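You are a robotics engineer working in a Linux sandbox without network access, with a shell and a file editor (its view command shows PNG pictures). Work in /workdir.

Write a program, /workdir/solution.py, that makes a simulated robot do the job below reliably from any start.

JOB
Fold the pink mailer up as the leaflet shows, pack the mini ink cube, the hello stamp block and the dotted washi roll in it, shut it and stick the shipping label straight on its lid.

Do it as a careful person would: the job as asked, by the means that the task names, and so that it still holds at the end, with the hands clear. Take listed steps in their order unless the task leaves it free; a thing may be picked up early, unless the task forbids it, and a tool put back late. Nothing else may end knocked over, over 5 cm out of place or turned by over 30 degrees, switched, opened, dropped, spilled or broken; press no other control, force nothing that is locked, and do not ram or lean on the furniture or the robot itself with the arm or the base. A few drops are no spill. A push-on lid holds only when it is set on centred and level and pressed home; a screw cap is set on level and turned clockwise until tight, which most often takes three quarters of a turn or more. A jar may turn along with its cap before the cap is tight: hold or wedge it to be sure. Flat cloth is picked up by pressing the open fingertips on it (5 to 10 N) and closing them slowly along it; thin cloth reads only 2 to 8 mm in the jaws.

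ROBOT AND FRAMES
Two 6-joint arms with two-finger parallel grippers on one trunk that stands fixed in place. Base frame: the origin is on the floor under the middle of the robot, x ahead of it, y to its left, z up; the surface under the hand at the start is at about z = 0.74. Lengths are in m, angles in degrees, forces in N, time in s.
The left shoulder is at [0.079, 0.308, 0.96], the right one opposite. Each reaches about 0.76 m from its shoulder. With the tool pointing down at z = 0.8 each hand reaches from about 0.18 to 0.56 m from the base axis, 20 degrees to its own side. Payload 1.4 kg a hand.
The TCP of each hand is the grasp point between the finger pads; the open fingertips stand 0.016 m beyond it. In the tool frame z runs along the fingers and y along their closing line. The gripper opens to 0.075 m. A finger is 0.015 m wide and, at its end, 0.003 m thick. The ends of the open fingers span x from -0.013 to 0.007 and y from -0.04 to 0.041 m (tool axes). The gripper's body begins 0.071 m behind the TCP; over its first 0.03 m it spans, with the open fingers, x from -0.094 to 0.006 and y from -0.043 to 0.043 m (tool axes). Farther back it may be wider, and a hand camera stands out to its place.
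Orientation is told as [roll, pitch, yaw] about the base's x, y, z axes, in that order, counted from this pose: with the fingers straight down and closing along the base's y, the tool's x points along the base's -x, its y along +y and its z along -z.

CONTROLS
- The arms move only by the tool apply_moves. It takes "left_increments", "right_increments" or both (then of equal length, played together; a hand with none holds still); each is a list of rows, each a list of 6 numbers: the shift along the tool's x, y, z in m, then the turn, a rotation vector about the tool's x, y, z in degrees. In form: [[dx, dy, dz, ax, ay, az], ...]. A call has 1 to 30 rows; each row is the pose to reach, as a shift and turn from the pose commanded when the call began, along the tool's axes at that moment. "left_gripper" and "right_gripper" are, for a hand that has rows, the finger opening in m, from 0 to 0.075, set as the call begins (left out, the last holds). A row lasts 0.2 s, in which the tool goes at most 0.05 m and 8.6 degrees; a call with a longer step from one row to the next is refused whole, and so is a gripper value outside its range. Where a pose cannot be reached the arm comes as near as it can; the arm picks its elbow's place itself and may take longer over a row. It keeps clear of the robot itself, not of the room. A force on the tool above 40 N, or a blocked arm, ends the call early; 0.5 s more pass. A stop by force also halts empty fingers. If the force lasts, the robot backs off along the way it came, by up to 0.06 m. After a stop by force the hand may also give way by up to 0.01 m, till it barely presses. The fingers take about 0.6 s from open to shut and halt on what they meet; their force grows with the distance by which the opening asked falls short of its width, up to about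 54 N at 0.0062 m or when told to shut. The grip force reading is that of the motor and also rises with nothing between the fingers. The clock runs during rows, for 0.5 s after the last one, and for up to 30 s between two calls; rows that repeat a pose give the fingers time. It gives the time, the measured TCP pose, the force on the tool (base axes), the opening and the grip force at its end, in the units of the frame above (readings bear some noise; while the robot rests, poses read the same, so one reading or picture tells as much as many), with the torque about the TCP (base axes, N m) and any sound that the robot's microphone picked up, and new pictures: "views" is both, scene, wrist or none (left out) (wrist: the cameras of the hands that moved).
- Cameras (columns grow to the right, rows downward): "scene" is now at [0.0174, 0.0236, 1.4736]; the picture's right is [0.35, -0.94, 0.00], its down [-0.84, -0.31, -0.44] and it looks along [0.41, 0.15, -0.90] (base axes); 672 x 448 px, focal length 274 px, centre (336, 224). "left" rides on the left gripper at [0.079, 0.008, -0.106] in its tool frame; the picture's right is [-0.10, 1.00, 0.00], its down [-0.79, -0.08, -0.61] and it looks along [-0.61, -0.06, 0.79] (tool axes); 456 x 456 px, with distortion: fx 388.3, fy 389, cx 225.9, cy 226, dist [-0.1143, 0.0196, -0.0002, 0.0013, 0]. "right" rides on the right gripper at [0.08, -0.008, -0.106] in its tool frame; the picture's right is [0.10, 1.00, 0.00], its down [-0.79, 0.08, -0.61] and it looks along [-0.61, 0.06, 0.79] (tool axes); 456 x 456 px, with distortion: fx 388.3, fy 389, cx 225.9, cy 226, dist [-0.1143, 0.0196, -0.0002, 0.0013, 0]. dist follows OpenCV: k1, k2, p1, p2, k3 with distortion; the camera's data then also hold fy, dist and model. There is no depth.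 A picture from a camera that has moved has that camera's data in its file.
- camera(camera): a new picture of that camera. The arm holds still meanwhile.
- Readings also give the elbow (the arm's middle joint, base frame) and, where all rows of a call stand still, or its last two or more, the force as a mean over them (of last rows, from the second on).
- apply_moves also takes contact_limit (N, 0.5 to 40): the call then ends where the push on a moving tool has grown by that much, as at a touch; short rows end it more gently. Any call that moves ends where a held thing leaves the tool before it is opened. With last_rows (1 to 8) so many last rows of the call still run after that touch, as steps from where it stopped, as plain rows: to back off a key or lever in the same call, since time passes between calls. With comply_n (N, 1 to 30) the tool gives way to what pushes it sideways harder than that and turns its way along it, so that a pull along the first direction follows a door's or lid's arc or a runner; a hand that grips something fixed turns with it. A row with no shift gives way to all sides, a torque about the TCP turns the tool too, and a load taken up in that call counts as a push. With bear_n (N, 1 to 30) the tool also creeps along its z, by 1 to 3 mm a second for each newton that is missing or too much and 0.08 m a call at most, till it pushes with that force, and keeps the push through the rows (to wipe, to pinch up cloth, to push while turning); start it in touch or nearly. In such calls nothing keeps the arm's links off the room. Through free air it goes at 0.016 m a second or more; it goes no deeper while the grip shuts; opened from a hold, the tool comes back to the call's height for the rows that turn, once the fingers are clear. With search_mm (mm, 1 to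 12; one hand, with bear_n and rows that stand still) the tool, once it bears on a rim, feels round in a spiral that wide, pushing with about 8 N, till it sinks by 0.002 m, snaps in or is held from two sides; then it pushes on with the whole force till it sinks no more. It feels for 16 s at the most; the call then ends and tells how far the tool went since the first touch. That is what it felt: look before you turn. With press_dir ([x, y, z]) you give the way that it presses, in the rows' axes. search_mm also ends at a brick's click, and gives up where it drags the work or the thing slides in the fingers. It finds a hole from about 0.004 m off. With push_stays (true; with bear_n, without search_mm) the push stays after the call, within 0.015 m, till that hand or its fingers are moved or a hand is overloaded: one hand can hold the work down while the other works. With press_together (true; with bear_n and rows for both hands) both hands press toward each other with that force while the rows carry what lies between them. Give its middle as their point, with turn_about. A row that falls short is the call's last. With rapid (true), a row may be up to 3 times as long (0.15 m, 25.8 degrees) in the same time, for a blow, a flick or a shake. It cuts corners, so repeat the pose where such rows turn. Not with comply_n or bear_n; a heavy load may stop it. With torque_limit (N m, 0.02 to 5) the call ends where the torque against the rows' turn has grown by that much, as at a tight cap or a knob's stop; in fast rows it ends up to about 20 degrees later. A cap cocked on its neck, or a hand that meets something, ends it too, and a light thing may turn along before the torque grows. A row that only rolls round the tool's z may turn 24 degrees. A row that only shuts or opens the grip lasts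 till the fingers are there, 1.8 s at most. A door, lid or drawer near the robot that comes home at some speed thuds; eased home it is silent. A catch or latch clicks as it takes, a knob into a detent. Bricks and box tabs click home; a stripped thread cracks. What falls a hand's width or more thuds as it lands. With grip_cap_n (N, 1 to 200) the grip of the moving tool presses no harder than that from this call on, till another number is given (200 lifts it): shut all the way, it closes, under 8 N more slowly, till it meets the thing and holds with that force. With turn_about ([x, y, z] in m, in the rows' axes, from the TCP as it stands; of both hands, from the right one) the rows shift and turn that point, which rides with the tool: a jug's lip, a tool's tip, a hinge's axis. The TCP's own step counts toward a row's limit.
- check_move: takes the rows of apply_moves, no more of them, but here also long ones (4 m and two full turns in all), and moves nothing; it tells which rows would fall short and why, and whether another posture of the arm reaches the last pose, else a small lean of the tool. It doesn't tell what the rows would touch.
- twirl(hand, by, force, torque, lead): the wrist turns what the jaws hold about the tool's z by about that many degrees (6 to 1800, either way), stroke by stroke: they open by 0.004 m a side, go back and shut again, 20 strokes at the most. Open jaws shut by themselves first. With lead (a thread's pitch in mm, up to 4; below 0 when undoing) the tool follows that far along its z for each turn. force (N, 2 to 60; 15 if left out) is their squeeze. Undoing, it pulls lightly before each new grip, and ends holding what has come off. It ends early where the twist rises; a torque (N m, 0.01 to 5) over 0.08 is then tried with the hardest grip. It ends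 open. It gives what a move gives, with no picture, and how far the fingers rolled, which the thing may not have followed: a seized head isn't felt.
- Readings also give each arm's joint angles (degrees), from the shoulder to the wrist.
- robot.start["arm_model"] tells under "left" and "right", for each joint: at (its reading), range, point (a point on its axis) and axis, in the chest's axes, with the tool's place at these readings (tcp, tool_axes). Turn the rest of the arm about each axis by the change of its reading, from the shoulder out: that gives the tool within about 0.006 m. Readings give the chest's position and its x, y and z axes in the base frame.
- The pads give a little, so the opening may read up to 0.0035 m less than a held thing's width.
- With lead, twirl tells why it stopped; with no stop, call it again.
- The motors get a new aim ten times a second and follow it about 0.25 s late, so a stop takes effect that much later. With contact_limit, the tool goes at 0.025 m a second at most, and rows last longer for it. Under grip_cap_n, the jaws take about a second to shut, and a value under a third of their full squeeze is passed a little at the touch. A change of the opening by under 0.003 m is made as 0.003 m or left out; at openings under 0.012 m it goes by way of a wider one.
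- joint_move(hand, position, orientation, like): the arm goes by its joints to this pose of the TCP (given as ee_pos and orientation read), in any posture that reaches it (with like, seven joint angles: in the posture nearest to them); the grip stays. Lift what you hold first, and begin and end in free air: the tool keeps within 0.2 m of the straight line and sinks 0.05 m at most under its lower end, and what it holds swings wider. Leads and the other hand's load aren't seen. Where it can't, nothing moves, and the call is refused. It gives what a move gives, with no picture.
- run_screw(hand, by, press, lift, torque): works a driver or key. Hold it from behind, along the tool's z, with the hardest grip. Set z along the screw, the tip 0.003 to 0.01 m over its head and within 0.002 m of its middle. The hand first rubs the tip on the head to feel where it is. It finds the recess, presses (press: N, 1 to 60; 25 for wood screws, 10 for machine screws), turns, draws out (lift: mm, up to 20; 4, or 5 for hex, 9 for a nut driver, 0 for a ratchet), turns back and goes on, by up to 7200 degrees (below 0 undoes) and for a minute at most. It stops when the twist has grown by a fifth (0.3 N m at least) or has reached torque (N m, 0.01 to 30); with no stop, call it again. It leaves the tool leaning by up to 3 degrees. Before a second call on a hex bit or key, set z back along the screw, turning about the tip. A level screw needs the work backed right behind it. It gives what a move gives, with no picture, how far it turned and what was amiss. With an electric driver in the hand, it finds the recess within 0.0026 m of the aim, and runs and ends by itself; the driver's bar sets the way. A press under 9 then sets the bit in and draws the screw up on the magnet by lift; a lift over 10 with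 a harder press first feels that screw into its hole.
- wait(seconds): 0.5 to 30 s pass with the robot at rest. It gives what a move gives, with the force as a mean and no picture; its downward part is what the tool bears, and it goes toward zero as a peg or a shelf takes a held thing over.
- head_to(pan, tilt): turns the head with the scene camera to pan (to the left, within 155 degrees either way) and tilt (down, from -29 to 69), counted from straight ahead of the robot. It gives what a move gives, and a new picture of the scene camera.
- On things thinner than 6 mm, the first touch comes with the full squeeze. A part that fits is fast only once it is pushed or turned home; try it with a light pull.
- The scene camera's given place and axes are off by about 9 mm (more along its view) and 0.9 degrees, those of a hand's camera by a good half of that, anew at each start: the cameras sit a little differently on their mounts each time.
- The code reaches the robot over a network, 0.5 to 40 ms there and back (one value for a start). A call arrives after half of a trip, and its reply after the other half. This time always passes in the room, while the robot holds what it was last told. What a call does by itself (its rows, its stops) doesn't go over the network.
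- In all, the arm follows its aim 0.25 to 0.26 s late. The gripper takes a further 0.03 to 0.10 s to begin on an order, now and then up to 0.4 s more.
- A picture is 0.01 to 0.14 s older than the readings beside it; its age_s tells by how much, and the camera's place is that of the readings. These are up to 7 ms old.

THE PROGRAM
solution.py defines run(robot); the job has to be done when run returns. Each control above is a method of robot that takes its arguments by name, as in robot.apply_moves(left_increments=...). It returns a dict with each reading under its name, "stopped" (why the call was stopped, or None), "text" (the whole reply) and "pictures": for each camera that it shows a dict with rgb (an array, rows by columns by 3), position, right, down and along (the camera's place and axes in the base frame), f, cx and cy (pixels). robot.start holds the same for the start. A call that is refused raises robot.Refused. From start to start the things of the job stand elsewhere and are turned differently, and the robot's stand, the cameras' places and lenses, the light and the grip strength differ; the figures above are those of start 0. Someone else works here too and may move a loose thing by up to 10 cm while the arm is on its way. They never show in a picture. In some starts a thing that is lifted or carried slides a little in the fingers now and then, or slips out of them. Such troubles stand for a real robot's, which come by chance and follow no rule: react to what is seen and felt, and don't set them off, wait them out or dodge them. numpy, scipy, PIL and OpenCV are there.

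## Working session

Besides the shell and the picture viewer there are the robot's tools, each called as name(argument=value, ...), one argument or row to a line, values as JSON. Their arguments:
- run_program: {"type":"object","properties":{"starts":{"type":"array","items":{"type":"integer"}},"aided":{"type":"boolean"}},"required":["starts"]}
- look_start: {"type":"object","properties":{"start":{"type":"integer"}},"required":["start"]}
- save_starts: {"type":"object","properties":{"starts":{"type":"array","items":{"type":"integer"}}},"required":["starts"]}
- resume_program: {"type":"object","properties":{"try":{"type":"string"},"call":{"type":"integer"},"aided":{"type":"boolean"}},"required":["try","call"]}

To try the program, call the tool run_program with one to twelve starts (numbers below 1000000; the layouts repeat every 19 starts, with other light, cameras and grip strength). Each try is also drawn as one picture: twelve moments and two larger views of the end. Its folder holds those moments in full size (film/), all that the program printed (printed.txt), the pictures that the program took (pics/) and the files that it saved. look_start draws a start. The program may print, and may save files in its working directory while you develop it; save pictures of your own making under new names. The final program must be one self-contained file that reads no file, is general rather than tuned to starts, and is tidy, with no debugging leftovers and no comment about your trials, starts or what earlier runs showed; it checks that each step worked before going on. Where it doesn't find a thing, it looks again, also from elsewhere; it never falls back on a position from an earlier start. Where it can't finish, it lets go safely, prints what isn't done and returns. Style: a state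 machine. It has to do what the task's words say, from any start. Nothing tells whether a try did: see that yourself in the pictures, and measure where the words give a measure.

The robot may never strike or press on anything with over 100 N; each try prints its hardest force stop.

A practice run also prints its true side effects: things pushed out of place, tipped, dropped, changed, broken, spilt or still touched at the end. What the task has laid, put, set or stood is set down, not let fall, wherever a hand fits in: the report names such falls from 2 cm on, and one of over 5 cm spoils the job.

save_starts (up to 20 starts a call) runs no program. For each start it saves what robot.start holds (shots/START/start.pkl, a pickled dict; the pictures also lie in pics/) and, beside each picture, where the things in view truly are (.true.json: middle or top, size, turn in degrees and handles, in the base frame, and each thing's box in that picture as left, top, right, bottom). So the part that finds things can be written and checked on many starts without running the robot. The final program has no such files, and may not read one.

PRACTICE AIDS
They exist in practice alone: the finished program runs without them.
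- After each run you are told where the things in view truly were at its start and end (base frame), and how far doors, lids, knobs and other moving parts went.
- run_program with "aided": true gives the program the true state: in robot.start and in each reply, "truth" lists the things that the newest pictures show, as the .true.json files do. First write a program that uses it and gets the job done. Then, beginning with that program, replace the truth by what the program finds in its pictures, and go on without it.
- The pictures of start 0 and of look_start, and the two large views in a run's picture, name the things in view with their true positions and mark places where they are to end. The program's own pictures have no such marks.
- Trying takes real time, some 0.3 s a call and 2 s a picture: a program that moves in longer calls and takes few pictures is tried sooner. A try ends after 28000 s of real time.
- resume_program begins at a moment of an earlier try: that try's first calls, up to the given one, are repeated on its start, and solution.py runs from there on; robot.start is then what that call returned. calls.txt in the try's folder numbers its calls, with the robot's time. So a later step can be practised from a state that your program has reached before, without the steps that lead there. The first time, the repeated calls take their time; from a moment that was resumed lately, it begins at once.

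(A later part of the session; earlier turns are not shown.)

```bash
cd /workdir && cat src/20_mailer.py src/40_tracker.py
```

```text
# ---------------------------------------------------------------------------------------------
# The mailer. Its frame lies on the mat under the middle of its floor, x towards the lid, y left.

CARD = 2.7
HALF_DEPTH, HALF_WIDTH, WALL = 51.5, 83.2, 53.1
EAR_HINGE, TOP_HINGE, INNER_HINGE, INNER_END = 80.0, 136.3, 143.2, 194.1
LID_HINGE, FLAP_HINGE, FLAP_END, WING_HINGE = 104.6, 204.2, 251.0, 71.9
LOCKED_SIDE = {"outer": 90, "top": 81, "inner": 98, "front ear": 89.5, "back ear": 89.5}
TUCKED = 62.0  # the least angle at which an ear counts as folded in
FLAP_INSIDE = 70.0  # the lid rests beyond this angle only with its flap behind the front wall
INSIDE = ("ear", "inner", "wing", "flap")  # the panels that end up hidden
SPRUNG_SIDE = {**LOCKED_SIDE, "outer": 50, "top": 51, "inner": 62}


class Panel:
    """A stiff part of the blank: its outline as it lies flat and the crease that it hangs on."""

    def __init__(self, parent, pivot, axis, outline, holes=()):
        self.parent = parent
        self.pivot, self.axis = vec(*pivot, CARD / 2), vec(*axis, 0)
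        self.outline = np.array(outline, float)
        self.holes = [np.array(hole, float) for hole in holes]

    def covers(self, points):
        a, b = self.outline, np.roll(self.outline, -1, axis=0)
        x, y = points[:, :1], points[:, 1:2]
        meets = a[:, 0] + (y - a[:, 1]) * (b[:, 0] - a[:, 0]) / (b[:, 1] - a[:, 1] + 1e-12)
        return (((a[:, 1] > y) != (b[:, 1] > y)) & (x < meets)).sum(axis=1) % 2 == 1

    def rim(self, step=3.0):
        """Points along the panel's edges, each with the edge's outward normal."""
        rows = []
        for index, loop in enumerate([self.outline] + self.holes):
            outward = np.sign(cv2.contourArea(loop.astype(np.float32), oriented=True)) * (-1 if index else 1)
            for a, b in zip(loop, np.roll(loop, -1, axis=0)):
                length, way = norm(b - a), unit(b - a)
                count = int((length - 2) / step)
                for k in range(count):
                    point = a + way * (1.5 + (k + 0.5) / count * (length - 3))
                    rows.append([*point, outward * way[1], -outward * way[0]])
        return np.array(rows)

    def face(self, step=9.0):
        """Points spread over the panel."""
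        low, high = self.outline.min(axis=0), self.outline.max(axis=0)
        points = lattice(*(np.linspace(a + 1, b - 1, int((b - a) / step) + 2) for a, b in zip(low, high)))
        points = points[self.covers(points)]
        return np.c_[points, np.full(len(points), CARD / 2)]


def make_panels():
    def both_halves(half):
        return half + [(x, -y) for x, y in half[::-1] if y]

    d, w = HALF_DEPTH, HALF_WIDTH
    slot = np.array([(-10.5, 75.4), (10.5, 75.4), (10.5, 79.8), (-10.5, 79.8)])
    ear = np.array([(54.6, 80), (54.5, 122.5), (58.5, 127.1), (86.5, 127.1), (101, 102), (102.3, 80)])
    wing = np.array([(107.3, 71.9), (108.9, 80.1), (113.7, 89.2), (123.2, 99), (135.1, 107.6), (149.3, 115.8),
                     (182.4, 115.8), (197.7, 71.9)])
    outer = np.array([(-52.6, w), (-53, TOP_HINGE), (53, TOP_HINGE), (52.6, w)])
    top = np.array([(-48.7, TOP_HINGE), (-48.7, INNER_HINGE), (48.7, INNER_HINGE), (48.7, TOP_HINGE)])
    inner = np.array([(-48.7, INNER_HINGE), (-45.8, INNER_END), (-9.5, INNER_END), (-8, 197.3), (8, 197.3),
                      (9.5, INNER_END), (45.8, INNER_END), (48.7, INNER_HINGE)])
    front = [(-93.3, 0), (-94.5, 5.2), (-98.8, 9.5), (-104.3, 10.8), (-104.3, 80), (-d, 80)]
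    flap = [(FLAP_HINGE, 67.4), (229.6, 67.5), (237.6, 65.6), (244.7, 60.8), (249.2, 53.9), (FLAP_END, 45.8)]
    panels = {
        "floor": Panel(None, (0, 0), (0, 0), both_halves([(-d, w), (d, w)]), [slot, slot * (1, -1)]),
        "front": Panel("floor", (-d, 0), (0, 1), both_halves(front)),
        "back": Panel("floor", (d, 0), (0, -1), both_halves([(d, 80), (LID_HINGE, 80)])),
        "lid": Panel("back", (LID_HINGE, 0), (0, -1), both_halves([(LID_HINGE, 71.9), (FLAP_HINGE, 71.9)])),
        "flap": Panel("lid", (FLAP_HINGE, 0), (0, -1), both_halves(flap)),
    }
    for side, s in SIDE.items():
        panels[side + " outer"] = Panel("floor", (0, s * w), (s, 0), outer * (1, s))
        panels[side + " top"] = Panel(side + " outer", (0, s * TOP_HINGE), (s, 0), top * (1, s))
        panels[side + " inner"] = Panel(side + " top", (0, s * INNER_HINGE), (s, 0), inner * (1, s))
        panels[side + " front ear"] = Panel("front", (0, s * EAR_HINGE), (s, 0), ear * (-1, s))
        panels[side + " back ear"] = Panel("back", (0, s * EAR_HINGE), (s, 0), ear * (1, s))
        panels[side + " wing"] = Panel("lid", (0, s * WING_HINGE), (s, 0), wing * (1, s))
    return panels


PANELS = make_panels()
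CREASES = list(PANELS)[1:]
RIMS = {name: panel.rim() for name, panel in PANELS.items()}
FACES = {name: panel.face() for name, panel in PANELS.items()}


def lineage(name):
    """The creases between the floor and a panel."""
    return [] if name == "floor" else lineage(PANELS[name].parent) + [name]


def folded(base, angles):
    """For each panel, the motion from the flat blank's frame to where the panel is."""
    poses = {"floor": base}
    for name in CREASES:
        panel = PANELS[name]
        poses[name] = poses[panel.parent] @ about(panel.pivot, panel.axis * angles.get(name, 0.0))
    return poses


def card_points(poses, names=PANELS):
    return np.vstack([place(poses[name], FACES[name]) for name in names])


def on(panel, point, **angles):
    """Where a point of the flat blank is in the mailer's frame when creases are bent as named."""
    return place(folded(np.eye(4), {name.replace("_", " "): angle for name, angle in angles.items()})[panel], point)


def first_hit(poses, eye, points, skip=None):
    """Where the sight lines to the points first meet card, as a share of their length; each may skip a panel."""
    nearest = np.full(len(points), np.inf)
    for name, pose in poses.items():
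        back = inverse(pose)
        start, ends = place(back, eye), place(back, points)
        share = (CARD / 2 - start[2]) / (ends[:, 2] - start[2] + 1e-9)
        hit = (share > 0) & (skip != name) & PANELS[name].covers(start[:2] + share[:, None] * (ends - start)[:, :2])
        nearest[hit] = np.minimum(nearest[hit], share[hit])
    return nearest


# ---------------------------------------------------------------------------------------------
# One estimate of the arms' errors, the cameras' mounts and the mailer's pose and folds

ARM_AT = {"left": 0, "right": 29}  # 17 kinematic errors, 6 of the camera's mount, 6 of momentary slack
SCENE_AT, BOX_AT, CREASE_AT = 58, 64, 70
ARM_SPREAD = [6, 5, 4, 0.4, 0.5, 0.5, 0.4, 0.4, 0.5, 2, 2, 2.5] + [0.55] * 5 + [5] * 3 + [0.4] * 3
SLACK = vec(0.06, 0.05, 0.03, 0.08, 0.05, 0.05)
FINGERTIP_CORNERS = np.array([(6, 39.0, -1.1), (6, -39.0, -1.1)])


class Edges:
    """Points on the mailer's rim with the places where one picture shows them."""

    def __init__(self, view, panel, local, normal, target, found, expected):
        self.view, self.expected = view, (found | expected).sum()
        self.panel, self.local, self.normal, self.target = panel[found], local[found], normal[found], target[found]
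        self.miss = np.zeros(found.sum())


class Tracker:
    NAMES = np.array(list(PANELS))
    MOVED_BY = np.array([[crease in lineage(name) for crease in CREASES] for name in PANELS])

    def __init__(self):
        spread = (ARM_SPREAD + list(SLACK)) * 2 + [6, 6, 10, 0.8, 0.8, 0.8] + [0.01] * (6 + len(CREASES))
        self.state = np.zeros(len(spread))
        self.cover = np.diag(np.square(spread))
        for at in ARM_AT.values():
            self.state[at + 4] = -1.0
        self.edges, self.locked = [], set()

    # -- what is known

    @property
    def box(self):
        x = self.state[BOX_AT:BOX_AT + 6]
        return frame(x[:3], turn((x[3], x[4], 0)) @ turn(x[5] * EZ))

    @property
    def angles(self):
        return dict(zip(CREASES, self.state[CREASE_AT:]))

    def panels(self):
        return folded(self.box, self.angles)

    def errors(self, hand):
        return self.state[ARM_AT[hand]:ARM_AT[hand] + 17]

    def chain(self, hand, view):
        slack = self.state[ARM_AT[hand] + 23:ARM_AT[hand] + 29]
        return true_chain(hand, view.joints[hand] + slack, self.errors(hand), view.swings[hand])

    def aim(self, view):
        """Gives the view its true pose; returns the camera's motion per unit of each unknown."""
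        spin, slide = np.zeros((2, len(self.state), 3))

        def turns(index, axes, points):
            spin[index:index + len(axes)] = np.radians(axes)
            slide[index:index + len(axes)] = np.cross(points, np.radians(axes))

        if view.name == "scene":
            at, mount = SCENE_AT, view.given
        else:
            at, chain = ARM_AT[view.name], self.chain(view.name, view)
            slide[at:at + 3], slide[at + 12:at + 17] = np.eye(3), chain.ways
            turns(at + 3, np.eye(3), chain.points[0])
            turns(at + 6, chain.axes, chain.points)
            turns(at + 23, chain.axes, chain.points)
            at, mount = at + 17, chain.pose @ CAMERA_MOUNT[view.name]
        view.pose = mount @ frame(self.state[at:at + 3], turn(self.state[at + 3:at + 6]))
        slide[at:at + 3] = mount[:3, :3].T
        turns(at + 3, mount[:3, :3].T, view.pose[:3, 3])
        return spin, slide

    def robot_mask(self, view):
        lumps = [lump for hand in HANDS for lump in arm_lumps(hand, self.chain(hand, view), view.gaps[hand])]
        return view.mask_of(lumps + [lattice(*BASE_PLATE)], 2 if view.name == "scene" else 5)

    # -- what may have changed

    def reset(self, index, value, spread):
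        self.state[index] = value
        self.cover[index, :] = self.cover[:, index] = 0
        self.cover[index, index] = np.square(spread)

    def put_box(self, x, y, yaw, shift, twist):
        self.reset(BOX_AT + np.arange(6), (x, y, 0, 0, 0, yaw), (shift, shift, 0.01, 0.01, 0.01, twist))

    def loosen(self, shift, twist):
        index = np.arange(BOX_AT, len(self.state))
        bends = [0 if crease in self.locked else 3 if abs(angle) > 5 else 0.5 for crease, angle in self.angles.items()]
        self.cover[index, index] += np.square([shift, shift, 0, 0, 0, twist, *bends])

    def lock(self, angles):
        self.locked |= set(angles)
        for crease, angle in angles.items():
            self.expect(crease, angle, 0.6)

    def expect(self, crease, angle=None, spread=10.0):
        index = CREASE_AT + CREASES.index(crease)
        self.reset(index, self.state[index] if angle is None else angle, spread)

    # -- what the pictures add

    def evidence(self, view, tint="pink"):
        """1 where the picture shows the colour, -1 where it shows another, 0 where the robot is in the way."""
        return (2 * view.tinted(tint) - 1) * (1 - self.robot_mask(view))

    def misfit(self, view):
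        """The share of the mailer in sight that the picture does not show where it is believed to be."""
        seen = view.read(cv2.dilate(self.evidence(view), np.ones((3, 3))), card_points(self.panels()))
        return (seen < -0.5).sum() / max((np.abs(seen) > 0.5).sum(), 1)

    def find_box(self, view, guess, reach, twist):
        """Searches widely for where the mailer, folded as it is, covers the most pink."""
        points, image = card_points(folded(np.eye(4), self.angles))[::7], np.minimum(self.evidence(view), 0.5)
        for shift, angle, blur in ((16, 10, 3), (5, 3, 1.2), (1.5, 1, 0.8)):
            soft = cv2.GaussianBlur(image, (0, 0), blur)
            guess = best_plan(lambda plans: view.read(soft, spread_out(points, plans)).sum(axis=1),
                              guess, reach, shift, twist, angle)
            reach, twist = shift, angle
        self.put_box(*guess, 5, 3)

    def find_angle(self, views, crease):
        """Searches all of a crease's range for where its panels account best for the pictures' pink and edges."""
        moved = [name for name in PANELS if crease in lineage(name)]
        still = {name: pose for name, pose in self.panels().items() if name not in moved}
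        outlines = [place(pose, np.insert(PANELS[name].outline, 2, 1, axis=1)) for name, pose in still.items()]
        angles = np.arange(-14.0, 95.0, 2.0)
        trials = [folded(self.box, {**self.angles, crease: angle}) for angle in angles]
        score = -np.abs(angles - self.angles[crease]) / 400
        for view in views:
            evidence, light = self.evidence(view), np.log(view.colours(1.0)[..., 1] + 10)
            unexplained = np.minimum(evidence, 1.0 - view.mask_of(outlines, 1))
            score += view.read(unexplained, np.array([card_points(poses, moved) for poses in trials])).mean(axis=1)
            rim, eye = RIMS[crease], view.pose[:3, 3]
            for index, poses in enumerate(trials):
                face = CARD * (place(inverse(poses[crease]), eye)[2] > 0)
                inner, outer = (place(poses[crease], np.insert(rim[:, :2] + way * rim[:, 2:], 2, face, axis=1))
                                for way in (-2.5, 2.5))
                step = np.tanh(np.abs(view.read(light, inner) - view.read(light, outer)) / 0.15)
                shown = (view.read(evidence, inner) > 0.5) & (view.read(np.abs(evidence), outer) > 0.99)
                score[index] += (step * shown * (first_hit(still, eye, inner) > 0.99)).mean()
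        self.expect(crease, angles[score.argmax()], 3)

    def find_edges(self, view, images, reach):
        """Searches across each visible piece of rim for the step from card to what lies behind it."""
        red, tint, hidden = images
        poses, eye = self.panels(), view.pose[:3, 3]
        parts = []
        for number, (name, pose) in enumerate(poses.items()):
            rim = RIMS[name]
            face = CARD if place(inverse(pose), eye)[2] > 0 else 0.0
            local = np.c_[rim[:, :2], np.full(len(rim), face)]
            points = place(pose, local)
            parts.append((np.full(len(rim), number), local, points, rim[:, 2:] @ pose[:3, :2].T,
                          np.tile(pose[:3, 2], (len(rim), 1))))
        panel, local, points, outward, facing = (np.concatenate(part) for part in zip(*parts))
        pixels = view.project(points)
        along = unit(view.project(points + np.cross(facing, outward)) - pixels)
        normal = np.c_[along[:, 1], -along[:, 0]]
        normal *= np.sign(((view.project(points + outward) - pixels) * normal).sum(axis=1))[:, None]
        square = np.abs((unit(points - eye) * facing).sum(axis=1))
        keep = np.flatnonzero(view.inside(pixels, 5) & (square > 0.1) & (sample(hidden, pixels, 0) == 0))
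        keep = keep[~np.isin(self.NAMES[panel[keep]], [name for name in self.locked if name.endswith(INSIDE)])]
        for step in (3, 0.6):
            if len(keep):
                beside = eye + view.rays(pixels[keep] + step * normal[keep])
                keep = keep[np.isinf(first_hit(poses, eye, beside, self.NAMES[panel[keep]] if step < 1 else None))]
        panel, local, pixels, normal = panel[keep], local[keep], pixels[keep], normal[keep]

        steps = np.arange(-reach - 4, reach + 4.1, 0.5)
        line = pixels[:, None] + steps[None, :, None] * normal[:, None]
        light, colour, blocked = sample(red, line), sample(tint, line), sample(hidden, line, 0)
        drop = (light[:, 6:-10] - light[:, 10:-6]) / (light[:, :-16] + 20)
        plausible = (colour[:, :-16] > 0.05) & (colour[:, 16:] < -0.08) & (blocked[:, 8:-8] == 0)
        score = drop * plausible * np.exp(-0.5 * (steps[8:-8] / reach) ** 2)
        score[:, [0, -1]] = 0
        rows, best = np.arange(len(score)), np.clip(score.argmax(axis=1), 1, score.shape[1] - 2)
        before, peak, after = (drop[rows, best + k] for k in (-1, 0, 1))
        offset = steps[8:-8][best] + 0.25 * np.clip((before - after) / np.minimum(before - 2 * peak + after, -1e-5), -2, 2)
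        return Edges(view, panel, local, normal, pixels + offset[:, None] * normal, score[rows, best] > 0.08,
                     np.abs(colour[:, -1]) > 0.09)

    def rows_for(self, view, points, normal, target):
        """Misses along the normals in pixels, and their slopes for motions of the camera and of the points."""
        spin, slide = self.aim(view)
        pixels = view.project(points)
        slope = np.stack([((view.project(points + 0.1 * e) - pixels) * normal).sum(axis=1) / 0.1 for e in np.eye(3)], 1)
        moment = np.cross(points, slope)
        return ((target - pixels) * normal).sum(axis=1), -(slope @ slide.T + moment @ spin.T), slope, moment

    def edge_rows(self, edges):
        poses = self.panels()
        stack = np.array(list(poses.values()))[edges.panel]
        points = np.einsum("nij,nj->ni", stack[:, :3, :3], edges.local) + stack[:, :3, 3]
        edges.miss, rows, slope, moment = self.rows_for(edges.view, points, edges.normal, edges.target)
        axes = np.radians([EX, EY, EZ] + [poses[name][:3, :3] @ PANELS[name].axis for name in CREASES])
        pivots = [self.box[:3, 3]] * 3 + [place(poses[name], PANELS[name].pivot) for name in CREASES]
        rows[:, BOX_AT:BOX_AT + 3] = slope
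        rows[:, BOX_AT + 3:] = moment @ axes.T + slope @ np.cross(pivots, axes).T
        rows[:, CREASE_AT:] *= self.MOVED_BY[edges.panel]
        return rows

    def update(self, views, reaches=(20, 12, 7, 4, 3)):
        """Fits all unknowns to the pictures, searching ever nearer to where the edges are expected."""
        for at in ARM_AT.values():
            self.reset(at + 23 + np.arange(6), 0, SLACK)
        before, firmness = self.state.copy(), np.linalg.inv(self.cover)
        images = [(view.colours(0.7)[..., 0], redness(view.colours(1.0))) for view in views]
        for reach in reaches:
            self.edges = []
            for view, image in zip(views, images):
                self.aim(view)
                span = max(3, reach // 3) if view.name == "scene" else reach
                self.edges.append(self.find_edges(view, (*image, self.robot_mask(view)), span))
            for _ in range(3):
                weight, pull = firmness.copy(), firmness @ (before - self.state)
                for edges in self.edges:
                    if len(edges.miss):
                        rows = self.edge_rows(edges)
                        noise = max(0.6, reach / (15 if edges.view.name == "scene" else 5))
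                        trust = 1 / (8 * (noise ** 2 + edges.miss ** 2))
                        weight += rows.T @ (rows * trust[:, None])
                        pull += rows.T @ (trust * edges.miss)
                self.state += np.linalg.solve(weight, pull)
        self.cover = np.linalg.inv(weight)
        for view in views:
            self.aim(view)

    def fit_fingertips(self, view, pixels):
        """Ties a hand's camera to its fingers."""
        before, firmness = self.state.copy(), np.linalg.inv(self.cover)
        at = ARM_AT[view.name] + 17
        for _ in range(3):
            points = np.repeat(place(self.chain(view.name, view).pose, FINGERTIP_CORNERS), 2, axis=0)
            miss, rows, _, _ = self.rows_for(view, points, np.tile(np.eye(2), (2, 1)), np.repeat(pixels, 2, axis=0))
            rows[:, :at] = rows[:, at + 6:] = 0
            weight = firmness + rows.T @ rows / 0.6 ** 2
            self.state += np.linalg.solve(weight, firmness @ (before - self.state) + rows.T @ miss / 0.6 ** 2)
        self.cover = np.linalg.inv(weight)

    def agreement(self):
        """The share of the rim in sight that the last pictures showed in its place."""
        shown = sum((np.abs(edges.miss) < (1.2 if edges.view.name == "scene" else 3)).sum() for edges in self.edges)
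        return shown / max(sum(edges.expected for edges in self.edges), 20)
```

```bash
cd /workdir && cat src/55_hand.py src/50_motion.py
```

```text
# ---------------------------------------------------------------------------------------------
# Keeping clear of the room

FEEDER = ((-16, 106), (-60, 60), (0, 74))  # in the label's frame
LEAFLET_FOOT, LEAFLET_SLOPE = 235.0, 0.535  # it leans back behind the mat
BOOTH_WALLS = 568.0  # to either side of the mat's middle


class Room:
    """Where things are, and whether an arm can go among them."""

    def __init__(self, body):
        self.body, self.tracker = body, body.tracker
        self.mat = None
        self.load = None  # the hand that holds an item, the item, and the pose in which it was taken
        self.label = Thing("shipping label", "white", (75, 50, 75), 180, ground=["black"])
        self.items = [Item("washi roll", "purple", (41, 41, 17), 15, (23, 6), 45),
                      Item("ink cube", "teal", (42, 42, 18), 90, (-20, 28), 26),
                      Item("stamp block", "tan", (52, 34, 19), 180, (-15, -33), 28)]
        self.fixed, self.parked = None, {}

    def find_mat(self):
        view = self.body.view("scene")
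        self.mat = find_mat(view, self.tracker.evidence(view, "green"))
        self.furnish()
        return view

    def furnish(self):
        """Takes note of the walls, the leaflet and whatever else stands behind the mat, and of the label's feeder."""
        leaflet = [(LEAFLET_FOOT + LEAFLET_SLOPE * (z + 9) + x, y, z) for x, y, z in lattice((0, 2), (-215, 215), (0, 258))]
        walls = [lattice((-700, 460), side * (BOOTH_WALLS + vec(0, 1)), (0, 520)) for side in (1, -1)]
        lumps = [place(self.mat, lump) for lump in (leaflet, lattice((280, 282), (-520, 520), (0, 110)), *walls)]
        if self.label.pose is not None:
            lumps.append(place(self.label.pose, lattice(*FEEDER)))
        self.fixed = skin(lumps + [lattice(*BASE_PLATE)], 16)
        for hand in HANDS:
            poses = [stance((270, y * SIDE[hand], 200), 180) for y in range(450, 200, -15)]
            self.parked[hand] = next((pose for pose in poses if self.allows(
                hand, [pose, shifted(pose, 20 * SIDE[hand] * EY)], OPEN, self.fixed, 25)), poses[-1])

    def other_arm(self, hand):
        other = OTHER[hand]
        return skin(arm_lumps(other, self.body.chain(other, self.body.joints(other)), self.body.gap(other))[:-3], 20)

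    def obstacles(self, hand, but=None):
        """Points on everything except one thing and the hand's own arm."""
        things = [thing.points() for thing in (*self.items, self.label) if thing.pose is not None and thing is not but]
        return np.vstack([self.fixed, card_points(self.tracker.panels()), self.other_arm(hand), *things])

    def room_at(self, hand, joints, gap, points, enough=-np.inf):
        """The least clearance over a list of joint angles; the search ends once it is not enough."""
        least = np.inf
        for q in joints:
            least = min(least, clearance(hand, self.body.chain(hand, q), gap, points))
            if least < enough:
                break
        return least

    def allows(self, hand, poses, gap, points, margin=5.0):
        """Whether the hand reaches the poses and keeps a margin from the points there."""
        if min(solve_arm(hand, pose)[1] for pose in poses) < 0:
            return False
        joints, spare = zip(*(self.body.joints_for(hand, pose) for pose in poses))
        return min(spare) > 4 and self.room_at(hand, joints, gap, points, margin) >= margin

    def travel(self, hand, pose, gap):
        """Takes a free hand to a pose by the first of several ways that keeps clear of everything."""
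        start, points = self.body.goal(hand), self.obstacles(hand)
        ways = [[start, pose]]
        detours = ((20, 0), (60, 0), (20, 60), (60, 60), (110, 0), (110, 70), (40, 140), (110, 140), (180, 70))
        for level, (rise, aside) in itertools.product(sorted((start[2, 3], pose[2, 3]), reverse=True), detours):
            first, last = (shifted(end, vec(0, aside * SIDE[hand], max(level + rise - end[2, 3], 0))) for end in (start, pose))
            ways += [[start, last, pose], [start, first, pose], [start, first, last, pose]]
        ways += [[start, shifted(start, 50 * EZ), self.parked[hand], shifted(pose, vec(0, aside * SIDE[hand], 70)), pose]
                 for aside in (0, 70)]
        ends = [self.body.joints_for(hand, end)[0] for end in (start, pose)]
        wanted, best, chosen = min(14.0, self.room_at(hand, ends, gap, points)) - 2, -np.inf, None
        for way in itertools.takewhile(lambda _: best < wanted, ways):
            joints, spare = zip(*(self.body.joints_for(hand, stop) for stop in way))
            if min(spare[1:]) >= 1:
                path = np.vstack([np.linspace(a, b, int(np.abs((a - b) * (2, 2, 2, 1, 1, 0.7)).max() / 4) + 3)[1:]
                                  for a, b in zip(joints, joints[1:])])
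                room = self.room_at(hand, path, gap, points, best)
                if room > best:
                    best, chosen = room, way
        require(best > min(wanted, 4) - 3, f"the {hand} hand finds no free way")
        for stop in chosen[1:]:
            self.body.swing({hand: stop}, {hand: gap})

    def park(self, hand):
        self.travel(hand, self.parked[hand], OPEN)

    def vantage(self, hand, target, camera_side, lean, towards, distance):
        """Brings a hand's camera to look at a point, if there is room for that. Returns the picture or None."""
        rotation = stance(target, SIDE[hand] * camera_side, (lean, SIDE[hand] * towards))
        pose = rotation @ frame(-place(CAMERA_MOUNT[hand], distance * EZ))
        if not self.allows(hand, [pose], OPEN, self.obstacles(hand), 24):
            return None
        self.travel(hand, pose, OPEN)
        return self.body.view(hand)

    def sees(self, thing, view):
        if view is None or not thing.find(view, self.tracker.robot_mask(view), self.mat):
            return False
        if PANELS["floor"].covers(place(inverse(self.tracker.box), [thing.pose[:3, 3]]))[0]:
            thing.find(view, self.tracker.robot_mask(view), self.mat, CARD)
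        return True

    def search(self, thing):
        """Finds a thing with the scene camera, or else by looking over the mat with the hands' cameras."""
        view = self.body.view("scene")
        if self.sees(thing, view):
            return
        for hand in HANDS:
            self.park(hand)
        view = self.body.view("scene")
        if self.sees(thing, view):
            return
        spots = place(self.mat, lattice((-130, 10, 150), (-320, -160, 0, 160, 320), [thing.height]))
        hidden = view.read(cv2.blur(1 - view.tinted("green") - view.tinted("pink"), (45, 45)), spots)
        for spot in spots[np.argsort(-hidden)]:
            hand = "left" if spot[1] > 0 else "right"
            home = SIDE[hand] * atan2(*(SHOULDER[hand] - spot)[1::-1])
            views = (self.vantage(hand, spot, home + side, -18, home + side, 270) for side in (0, -90, 60))
            if self.sees(thing, next((view for view in views if view), None)):
                return
        raise Trouble(f"the {thing.name} is nowhere to be seen")

    def look(self, hands=HANDS, bent=None):
        """Fits the mailer to new pictures. bent gives the likely angles of the creases that were just worked."""
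        tracker = self.tracker
        views = [self.body.view(name) for name in (*hands, "scene")]
        tracker.loosen(4, 2.5)
        for crease, angle in (bent or {}).items():
            tracker.expect(crease, angle, 6)
        state, cover = tracker.state, tracker.cover
        for reach, twist in ((0, 0), (30, 20), (130, 60), (130, 180)):
            tracker.state, tracker.cover = state.copy(), cover.copy()
            if reach:
                tracker.aim(views[-1])
                tracker.find_box(views[-1], plan_of(tracker.box), reach, twist)
            for crease in bent or {}:
                tracker.find_angle(views, crease)
            if reach or tracker.misfit(views[-1]) < 0.08:
                tracker.update(views)
                if tracker.agreement() > 0.55:
                    return views
        tracker.state, tracker.cover = state, cover
        raise Trouble("the mailer does not look as expected")


class Hand:
    """A hand at work on the mailer. Poses and pushes are told in the mailer's frame as for the left hand;
    the right hand mirrors them."""

    def __init__(self, name, room):
        self.name, self.room, self.body, self.tracker = name, room, room.body, room.tracker
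        self.mirror = np.diag([1.0, SIDE[name], 1.0, 1.0])
        self.holds = None

    def axes(self):
        return (self.tracker.box @ self.mirror)[:3, :3]

    def world(self, pose):
        return self.tracker.box @ self.mirror @ pose @ self.mirror

    def local(self, pose):
        return self.mirror @ inverse(self.tracker.box) @ pose @ self.mirror

    def here(self):
        return self.local(self.body.goal(self.name))

    def miss(self):
        """By how much the fingertips are off where they were sent."""
        return (self.local(self.body.pose(self.name)) - self.here())[:3, 3]

    def gap(self):
        return self.body.gap(self.name)

    def angle(self, crease):
        return self.tracker.angles[f"{self.name} {crease}"]

    def room_at(self, pose):
        """How clear of its limits and of the other arm the shut hand is in a pose."""
        q, spare = self.body.joints_for(self.name, self.world(pose))
        return min(2 * spare, self.room.room_at(self.name, [q], 0, self.room.other_arm(self.name)))

    def travel(self, pose, gap=0):
        self.let_go()
        self.room.travel(self.name, self.world(pose), gap)

    def approach(self, pose, gap=0):
        """Goes to a pose near the mailer and looks from there; follows if the mailer has been moved."""
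        for _ in range(3):
            self.travel(pose, gap)
            self.room.look([self.name])
            if apart(self.here(), pose)[0] < 8:
                return
        raise Trouble("the mailer does not stay in its place")

    def go(self, *poses, push=(0, 0, 0), **options):
        self.body.move(self.name, *map(self.world, poses), push=np.array(push, float) @ self.axes().T, **options)

    def by(self, *shift, **options):
        self.go(shifted(self.here(), vec(*shift)), **options)

    def stroke(self, poses, pushes, speed=60.0, **options):
        """Goes through poses, each with its own push."""
        last, was = self.here(), self.body.arms[self.name].push @ self.axes()
        rows, forces = [], []
        for pose, push in zip(poses, np.array(pushes, float)):
            steps = in_steps({self.name: [last, pose]}, speed * ROW_TIME, 6)[self.name]
            rows += steps
            forces += list(np.linspace(was, push, len(steps) + 1)[1:])
            last, was = pose, push
        self.go(*rows, push=forces, speed=1.5 * speed, **options)

    def settle(self):
        self.body.settle(self.name)

    def pinch(self, force):
        self.body.grip(self.name, 0, grip_cap_n=force)

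    def dwell(self, seconds):
        self.body.note(self.body.robot.wait(seconds=seconds))

    def let_go(self):
        """Ends a hold and lifts the hand off."""
        if self.holds:
            pinching, self.holds = self.holds == "pinch", None
            self.go(self.here())
            if pinching:
                self.go(self.here(), gap=30, grip_cap_n=200)
            self.by(0, 0, 45 if pinching else 20)
            self.body.arms[self.name].in_step = False

    def back_off(self):
        """Draws the hand out from wherever a failed step has left it."""
        self.let_go()
        self.go(self.local(self.body.pose(self.name)))
        if norm(card_points(self.tracker.panels()) - self.body.pose(self.name)[:3, 3]).min() < 25:
            self.go(self.here() @ frame(-45 * EZ), speed=40)
        self.body.arms[self.name].in_step = False

    def stand_by(self):
        """Waits beside the mailer, with the camera on it."""
        self.travel(stance((0, 225, 125), 90, (20, 90)), OPEN)


# ---------------------------------------------------------------------------------------------
# Moving the arms

JOINT_DRAG = vec(0.28, 0.68, 0.54, 0.36, 0.48, 0.38)  # degrees by which friction holds a joint back
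JOINT_GIVE = np.degrees(1 / vec(80, 80, 80, 10, 10, 10))  # degrees per N m
ROW_TIME = 0.2


def in_steps(paths, shift, twist):
    """Splits the legs of equally long paths alike, so that no step is longer than given."""
    steps = {hand: [] for hand in paths}
    for leg in range(len(next(iter(paths.values()))) - 1):
        spans = np.array([apart(poses[leg], poses[leg + 1]) for poses in paths.values()])
        count = max(1, int(np.ceil((spans / (shift, twist)).max() - 0.05)))
        for hand, poses in paths.items():
            steps[hand] += [blend(poses[leg], poses[leg + 1], (k + 1) / count) for k in range(count)]
    return steps


def shortfall(reply):
    for length, angle in re.findall(r"short by ([\d.]+) m and ([\d.]+) degrees", reply["text"]):
        if float(length) > 0.008 or float(angle) > 6:
            return "out of reach"
    return None


class Arm:
    """What one arm has been told."""

    def __init__(self, hand, reply):
        self.hand = hand
        self.goal = read_joints(reply, hand)
        self.command = read_pose(reply, hand)
        self.heading = np.zeros(6)
        self.trim = np.zeros(6)
        self.push = np.zeros(3)
        self.in_step = False

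    def levers(self):
        chain = Chain(self.hand, self.goal)
        return chain.levers(chain.pose[:3, 3]) / 1000

    def give(self):
        """How far the joints are told to go beyond the goal for the sake of the push."""
        return self.levers() @ self.push * (JOINT_GIVE + JOINT_FLEX)


class Body:
    """Moves the fingertips along true paths, allowing for the arms' errors, friction and give."""

    def __init__(self, robot, tracker):
        self.robot, self.tracker, self.reply = robot, tracker, robot.start
        self.arms = {hand: Arm(hand, self.reply) for hand in HANDS}
        self.clicked = False

    # -- readings

    def note(self, reply):
        self.reply = reply
        self.clicked |= "click" in str(reply.get("heard"))

    def chain(self, hand, q):
        return true_chain(hand, q, self.tracker.errors(hand), self.arms[hand].heading[0])

    def torques(self, hand):
        arm = self.arms[hand]
        return (arm.goal + arm.give() - read_joints(self.reply, hand)) / JOINT_GIVE

    def force(self, hand):
        """What the fingertips exert, told from how far the soft joints are held back."""
        levers = self.arms[hand].levers()
        return np.linalg.solve(levers.T * JOINT_GIVE @ levers, levers.T * JOINT_GIVE @ self.torques(hand))

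    def joints(self, hand):
        return read_joints(self.reply, hand) - JOINT_FLEX * self.torques(hand)

    def pose(self, hand):
        """Where the hand is."""
        return self.chain(hand, self.joints(hand)).pose

    def goal(self, hand):
        """Where the hand was last sent."""
        return true_chain(hand, self.arms[hand].goal, self.tracker.errors(hand)).pose

    def gap(self, hand):
        return 1000 * self.reply[hand + "_finger_gap"]

    def view(self, name):
        picture = self.robot.camera(camera=name)["pictures"][name]
        view = View(name, picture, {hand: self.joints(hand) for hand in HANDS},
                    {hand: self.arms[hand].heading[0] for hand in HANDS}, {hand: self.gap(hand) for hand in HANDS})
        self.tracker.aim(view)
        return view

    def joints_for(self, hand, pose):
        """The joint readings at which the hand truly has a pose, and their room to the limits."""
        asked, errors = pose, self.tracker.errors(hand)
        for _ in range(3):
            q, room = solve_arm(hand, asked)
            asked = Chain(hand, q).pose @ inverse(true_chain(hand, q, errors).pose) @ pose
        return solve_arm(hand, asked)

    # -- commands

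    def command_for(self, hand, q, push):
        """The pose to ask for, so that the joints come to q and the fingertips exert push."""
        arm = self.arms[hand]
        heading = np.clip(arm.heading + (q - arm.goal) / 0.06, -1, 1)
        arm.trim *= (1 - np.abs(heading - arm.heading) / 2) * np.exp(-np.abs(q - arm.goal) / 3)
        arm.goal, arm.heading, arm.push = q, heading, push
        lead = JOINT_DRAG * heading + arm.trim + arm.give()
        lead[0] += JOINT_PLAY[0] * heading[0]
        return Chain(hand, q + lead).pose

    def send(self, commands, grips=None, **options):
        """Plays lists of commanded poses, one a row. Card that slides in the fingers only interrupts them."""
        to_tcp = frame(-TIP_BEYOND_TCP * EZ)
        slips = 0
        while len(next(iter(commands.values()))):
            commands = in_steps({hand: [self.arms[hand].command] + poses for hand, poses in commands.items()}, 46, 8)
            arguments = dict(options)
            for hand, poses in commands.items():
                back = inverse(self.arms[hand].command @ to_tcp)
                steps = [back @ pose @ to_tcp for pose in poses[:30]]
                arguments[hand + "_increments"] = [[*(step[:3, 3] / 1000).tolist(), *rotvec_of(step[:3, :3]).tolist()]
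                                                   for step in steps]
                if hand in (grips or {}):
                    arguments[hand + "_gripper"] = float(np.clip(grips[hand], 0, OPEN)) / 1000
            try:
                self.note(self.robot.apply_moves(**arguments))
                problem = self.reply["stopped"] or shortfall(self.reply)
            except self.robot.Refused as refusal:
                problem = str(refusal)
            if problem and "left the tool" in problem and slips < 6:
                slips += 1
                done = int(re.search(r"row (\d+)", problem + " row 1").group(1)) - 1
                for hand, arm in self.arms.items():
                    commands.setdefault(hand, [arm.command] * len(poses))
                    arm.command = read_pose(self.reply, hand)
            elif problem:
                for hand in HANDS if self.reply["stopped"] else commands:
                    self.arms[hand] = Arm(hand, self.reply)
                raise Trouble(f"a move was cut short ({problem})")
            else:
                done = 30
                for hand, poses in commands.items():
                    self.arms[hand].command = poses[:30][-1]
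            commands = {hand: poses[done:] for hand, poses in commands.items()}

    def play(self, joint_paths, pushes=None, grips=None, **options):
        """Plays joint paths together; a hand's push changes evenly to its new value."""
        count = max(len(path) for path in joint_paths.values())
        commands = {}
        for hand, path in joint_paths.items():
            path = list(path) + [path[-1]] * (count - len(path))
            push = np.asarray((pushes or {}).get(hand, np.zeros(3)), float)
            if push.ndim == 1:
                old = self.arms[hand].push
                push = [old + (push - old) * min(1.0, (k + 1) / min(count, 2)) for k in range(count)]
            commands[hand] = [self.command_for(hand, q, push[min(k, len(push) - 1)]) for k, q in enumerate(path)]
        self.send(commands, grips, **options)

    def follow(self, paths, speed=60.0, pushes=None, grips=None, **options):
        """Leads the hands straight through their lists of poses, in step with each other."""
        legs = max(len(path) for path in paths.values())
        stops = {hand: [self.goal(hand)] + list(path) + [path[-1]] * (legs - len(path)) for hand, path in paths.items()}
        joint_paths = {hand: [] for hand in paths}
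        for hand, poses in in_steps(stops, speed * ROW_TIME, min(6.0, speed / 8)).items():
            for pose in poses:
                q, room = self.joints_for(hand, pose)
                if room < 1:
                    raise Trouble(f"the {hand} hand cannot reach {pose[:3, 3].round()}")
                joint_paths[hand].append(q)
        self.play(joint_paths, pushes, grips, **options)

    def move(self, hand, *poses, speed=60.0, push=(0, 0, 0), gap=None, **options):
        self.follow({hand: poses}, speed, {hand: push}, None if gap is None else {hand: gap}, **options)

    def grip(self, hand, gap, **options):
        """Sets the fingers' opening and waits for them."""
        self.send({hand: [self.arms[hand].command] * 2}, {hand: gap}, **options)

    def settle(self, *hands, within=0.7, tries=3):
        """Trims the command until the free hands are where they were sent."""
        for _ in range(tries):
            astray = [hand for hand in hands if apart(self.pose(hand), self.goal(hand))[0] > within]
            for hand in astray:
                arm = self.arms[hand]
                miss = arm.goal - read_joints(self.reply, hand)
                miss[0] += JOINT_PLAY[0] * arm.heading[0]
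                turned_back = (miss * arm.heading < 0) & (np.abs(miss) > 0.08)
                arm.trim = np.where(turned_back, 0, arm.trim + miss)
                arm.heading = np.where(turned_back, np.sign(miss), arm.heading)
            if astray:
                self.play({hand: [self.arms[hand].goal] for hand in astray})

    def get_in_step(self, hand):
        """Makes the commanded pose known again by naming it outright. Needs free air."""
        pose = read_pose(self.reply, hand)
        position = (place(pose, -TIP_BEYOND_TCP * EZ) + MAT_HEIGHT * EZ) / 1000
        try:
            self.note(self.robot.joint_move(hand=hand, position=position.tolist(), like=self.reply[hand + "_joint angles"],
                                            orientation=list(self.reply[hand + "_orientation"])))
        except self.robot.Refused:
            return
        self.arms[hand] = Arm(hand, self.reply)
        self.arms[hand].command, self.arms[hand].in_step = pose, True

    def swing(self, targets, grips=None, speed=130.0):
        """Takes free hands to poses by turning their joints evenly."""
        ends, count = {}, 1
        for hand, pose in targets.items():
            if not self.arms[hand].in_step:
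                self.get_in_step(hand)
            ends[hand], room = self.joints_for(hand, pose)
            if room < 1:
                raise Trouble(f"the {hand} hand cannot reach {pose[:3, 3].round()}")
            poses = [Chain(hand, q).pose for q in np.linspace(self.arms[hand].goal, ends[hand], 9)]
            spans = np.array([apart(a, b) for a, b in zip(poses, poses[1:])])
            count = max(count, int(np.ceil(8 * (spans / (speed * ROW_TIME, 6.5)).max())))
        shares = np.r_[np.arange(1, count), count - 0.4, count - 0.1, count] / count
        self.play({hand: self.arms[hand].goal + np.outer(shares, q - self.arms[hand].goal) for hand, q in ends.items()},
                  grips=grips)
```

```bash
cd /workdir && grep -n "def steer_lid" -A32 runs/079_start101/solution.py; cat dev/lg; ls dev; cat dev/build.py
```

```text
1717:def steer_lid(hand):
1718-    """Brings the lid down with the fingers apart: one tip bends the flap in behind the front wall, the other
1719-    bears on the lid."""
1720-    poses, pushes, gap = [], [], 36
1721-    for lid, flap, *moments in ((0, 48, 0, 0), (2, 55, 40, 20), (5, 65, 100, 60), (7, 80, 130, 105), (7, 98, 130, 120),
1722-                                (15, 102, 170, 115), (25, 106, 180, 110), (35, 110, 190, 105), (45, 114, 200, 105),
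1723-                                (56, 115, 200, 105), (62, 115, 200, 105), (68, 113, 200, 105), (74, 108, 200, 95)):
1724-        point = on("flap", (FLAP_HINGE + 27, 0, 0), back=90, lid=lid, flap=flap)
1725-        poses.append(over_lid(point, np.interp(lid, (20, 60), (22, 38)), -gap / 2))
1726-        hinges = [on("lid", (x, 0, CARD / 2), back=90, lid=lid) for x in (LID_HINGE, FLAP_HINGE)]
1727-        forward, up = force_for(*((point - hinge)[::2] for hinge in hinges), moments)
1728-        pushes.append((forward, 0, up))
1729-    hand.approach(shifted(poses[0], vec(0, 90, 25)), gap)
1730-    hand.go(shifted(poses[0], vec(6, 0, 14)))
1731-    hand.settle()
1732-    hand.stroke(poses, pushes, 35)
1733-    radius = norm(place(hand.here(), (6, gap / 2, 0)) - hinges[0])
1734-
1735-    def on_lid(lid, finger):
1736-        return over_lid(on("lid", (LID_HINGE + radius, 0, 0), back=90, lid=lid), 15, finger)
1737-
1738-    hand.go(on_lid(76, gap / 2), push=-3 * EZ)
1739-    hand.go(on_lid(76, 26), gap=52, push=-3 * EZ)
1740-    for lid, force in ((83, 4), (90, 4), (90, 8), (90, 14)):
1741-        hand.go(on_lid(lid, 26), push=-force * EZ, speed=30)
1742-    hand.dwell(5)
1743-    hand.go(hand.here())
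1744-    hand.by(0, 0, 40)
1745-
1746-
1747-# ---------------------------------------------------------------------------------------------
1748-# Sliding the blank to where both hands can work on it
1749-
#!/bin/bash
# lg RUN[.START] [FROM TO] : log lines of calls FROM..TO;  without a range: troubles (S=1: all states)
r=${1%.*}; s=$([[ $1 == *.* ]] && echo start${1#*.} || echo '*')
for d in /workdir/runs/$(printf %03d $((10#$r)))_$s; do
if [ -z "$2" ]; then echo -n "${d##*start}: "; if [ -n "$S" ]; then grep -E '^(==|!!)|Error' $d/log.txt; else grep -E '^(==|!!)|Error' $d/log.txt | grep -B1 -E '^!!|Error' | grep -v '^--'; fi | sed -E 's/^== //; s/ (l|r)(eft|ight) f0/ \1/; s/ t=([0-9]+)[.0-9]*//; s/^!! [a-z_]+: /!/' | cut -c1-${W:-170} | tr '\n' ';' | cut -c1-1200; echo; [ -n "$E" ] && tail -1 $d/log.txt | cut -c1-330
else awk -v a=$2 -v b=${3:-99999} '{ if (match($0,/^\[[0-9]+\]/)) n=substr($0,2,RLENGTH-2)+0; if (n>=a && n<=b) print }' $d/log.txt | grep -E "${G:-.}" | grep -vE "${V:-settle}" | sed -E 's/^(\[[0-9]+\] )[a-z_]+\//\1/' | cut -c1-${W:-170}; fi; done; true
at.py
build.py
cam0.py
dry.py
e1.py
e2.py
e3.py
e3_full.py
e4.py
e5.py
e6.py
e7.py
e_back.py
e_ear.py
e_front.py
ed.py
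fa.py
ft.py
geo.py
harness.py
kin.py
last
lay.py
lg
lib.py
lib0.py
mont.py
mv.py
opt.py
opt2.py
plan.py
py
rf.py
ru.py
strokes.py
tab.py
top.py
#!/usr/bin/env python3
"""build.py final | lib | dev [until=a,b] [fail=N] [from=RUN:CALL] [exp=FILE]"""
import sys,glob,base64,zlib
src=''.join(open(f).read() for f in sorted(glob.glob('/workdir/src/*.py'))); o=dict(a.split('=') for a in sys.argv[2:])
if sys.argv[1]!='final':
    src+=open('/workdir/dev/harness.py').read()
    open('/workdir/dev/lib.py','w').write(src)
    if sys.argv[1]=='lib': sys.exit()
    ck=None
    if 'from' in o:
        r,c=o['from'].split(':'); ck=base64.b85encode(zlib.compress(open(glob.glob(f'/workdir/runs/{int(r.split(".")[0]):03d}_{"start"+r.split(".")[1] if "." in r else "*"}/c{int(c):04d}.pkl')[0],'rb').read()))
    src+='\nRESUME=%r\nUNTIL=%r\nMAXFAIL=%s\n'%(ck,o.get('until','').split(','),o.get('fail',99))+(open(o['exp']).read() if 'exp' in o else '')
compile(src,'solution.py','exec'); open('/workdir/solution.py','w').write(src.rstrip()+'\n')
```

```bash
cd /workdir && W=200 dev/lg 82.103 616 670 | head -90
```

```text
[617] let_go r[-51 -40 38] e[1.6 -0 1.1] F[0 0 -1] g2.7 front:89 back:89 flap:43 lw:92 ro:90 rt:80 ri:99 rfe:89 rw:93 :T370,-12,0 teal:350,16,12,-180 tan:355,-40,12,-180 purple:398,-4,11,-174 white:38
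[618] let_go r[-51 -40 38] e[1.1 0.2 1.1] F[0 0 -1] g29.6 
[619] let_go r[-51 -40 81] e[1 -0.1 -0.4] F[-0 -0 0] g29.6 lid:-1
[621] travel r[-52 -99 101] e[0.8 1.4 -1.3] F[-0 -1 1] g0.0 lo:89 lt:80
[622] travel r[9 -79 79] e[-1.4 -0.4 0.5] F[0 1 -1] g0.0 
[624] look rs box [366.4  -8.8  -0.3] T370,-12,0 agr 0.92 73/361 front=89(89) back=89(89) lid=-1(-1) flap=48~4(43) lo=89 lt=81 li=98 lfe=90 lbe=90 lw=91~5(92) ro=89(90) rt=81(80) ri=98(99) rfe=90(89) 
[625] press_on r[8 -79 64] e[-1.9 -0.5 -0.1] F[0 0 -0] g0.0 
[629] press_on r[10 -82 55] e[-0.3 -3.1 -1.6] F[-0 1 -2] g0.0 rfe:90
[630] press_on r[9 -81 55] e[-0.7 -1.7 -1.4] F[-0 3 -17] g0.0 
[632] travel l[49 84 215] e[-0.2 -0.3 -1.7] F[-0 0 1] g44.3 
[634] look ls box [366.1  -8.1  -0.7] T370,-12,0 agr 0.89 97/337 front=89(89) back=89(89) lid=-1(-1) flap=49~5(43) lo=89 lt=81 li=98 lfe=90 lbe=90 lw=87~2 ro=89(90) rt=81(80) ri=98(99) rfe=90(90) rbe=
[635] steer_lid l[53 -4 205] e[-0.1 0.8 -0.5] F[0 0 0] g44.3 rbe:90 tan:355,-39,12,-180
[639] steer_lid l[17 -6 161] e[1.4 -0.3 4.7] F[1 -1 -4] g44.3 back:91 lid:12 flap:82
[640] steer_lid l[15 -6 147] e[1.9 -0.7 2.6] F[1 -0 -4] g44.3 lid:15 flap:102
[641] steer_lid l[5 -5 131] e[7.1 -0.2 4.9] F[1 -0 -4] g44.3 lid:17 flap:116
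[642] steer_lid l[-5 -6 117] e[7.9 -0.4 6.3] F[1 -0 -3] g40.5 back:93 lid:28 flap:122 teal:350,17,12,-180
[643] steer_lid l[-8 -6 105] e[11.9 -0.5 9.1] F[-0 0 -2] g44.3 back:92 lid:33 flap:118
  call 644 apply_moves {'stopped': 'stopped in row 4 (left hand): the held thing left the tool; the commanded pose is now the measured one', 'stopped in row 4 (left hand)': 'the held thing left the to
[645] steer_lid l[-11 -7 93] e[13.1 -1.2 11.3] F[0 0 -2] g44.3 lid:40 flap:116 rfe:89 :T370,-11,0 teal:349,17,12,-180
  call 646 apply_moves {'stopped': 'stopped in row 3 (left hand): the held thing left the tool; the commanded pose is now the measured one', 'stopped in row 3 (left hand)': 'the held thing left the to
[647] steer_lid l[-11 -8 88] e[16.3 -2.5 18.5] F[2 -1 -5] g44.7 lid:42 flap:115 :T369,-11,0 tan:355,-39,12,-179 purple:398,-4,11,-173
[648] steer_lid l[-1 -10 92] e[33.9 -4.3 23.1] F[-4 -1 -6] g45.1 lid:32 flap:121 rfe:90
[649] press_lid l[-5 -9 89] e[34.4 -3.2 20.9] F[-4 -1 -5] g53.6 lid:33 flap:99 rw:92 :T368,-11,1 teal:347,16,12,-179 tan:354,-39,12,-179 purple:396,-4,11,-173
  call 650 apply_moves {'stopped': 'stopped in row 2 (left hand): the held thing left the tool; the commanded pose is now the measured one', 'stopped in row 2 (left hand)': 'the held thing left the to
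[651] press_lid l[-7 -10 80] e[34.1 -5 28.1] F[-2 -3 -20] g53.8 lid:34 flap:68 :T367,-11,1 teal:347,17,12,-179 tan:353,-39,12,-178 purple:396,-3,11,-172
[653] press_lid l[-2 -11 84] e[39.1 -6.1 32.5] F[-3 -3 -7] g52.5 front:90 lid:32 flap:70
  call 654 apply_moves {'stopped': 'stopped in row 4 (left hand): the held thing left the tool; the commanded pose is now the measured one', 'stopped in row 4 (left hand)': 'the held thing left the to
[655] press_lid l[-27 -10 103] e[14.6 -4.4 11.3] F[-1 -0 -2] g51.4 lid:31 flap:51 rfe:89 :T351,-10,2 teal:331,18,12,-179 tan:338,-38,12,-177 purple:379,-2,11,-171
[656] travel l[-49 56 141] e[-7.2 1.3 -3.7] F[1 -0 0] g75.0 back:91 lid:21 flap:53 lo:90 :T344,-5,6 teal:321,21,12,-175 tan:332,-34,12,-173 purple:371,5,11,-168
[657] travel l[-6 226 120] e[-5.7 0.8 -4.9] F[0 0 2] g75.0 
[662] look lrs box [342.4  -2.5   5.9] T344,-5,6 agr 0.59 142/13/272 front=88(90) back=89(91) lid=92(21) flap=89~3 lo=89 lt=81 li=98 lfe=90 lbe=90 lw=87~4(92) ro=89(90) rt=81(80) ri=98(99) rfe=90(89) 
== 662 take_label left f0 t=940.6
[663] let_go r[19 -94 41] e[-7.2 -6.4 -15.4] F[0 -1 5] g0.0 
[664] let_go r[27 -93 72] e[0.5 -5 -4.9] F[-0 1 1] g0.0 
[665] travel l[-4 226 123] e[-4.3 1 -1.9] F[0 0 1] g75.0 
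[667] travel r[-49 -319 138] e[1 1.9 1 ] F[2 -2 -2] g30.0 li:99
[668] find white r [ 383.9 -328.     0.3] (array([ 384., -331.,   75.]), -90.0, 0)
[669] take_label r[-26 -327 71] e[-2.3 -1.9 -3.7] F[-5 4 6] g30.0 
```

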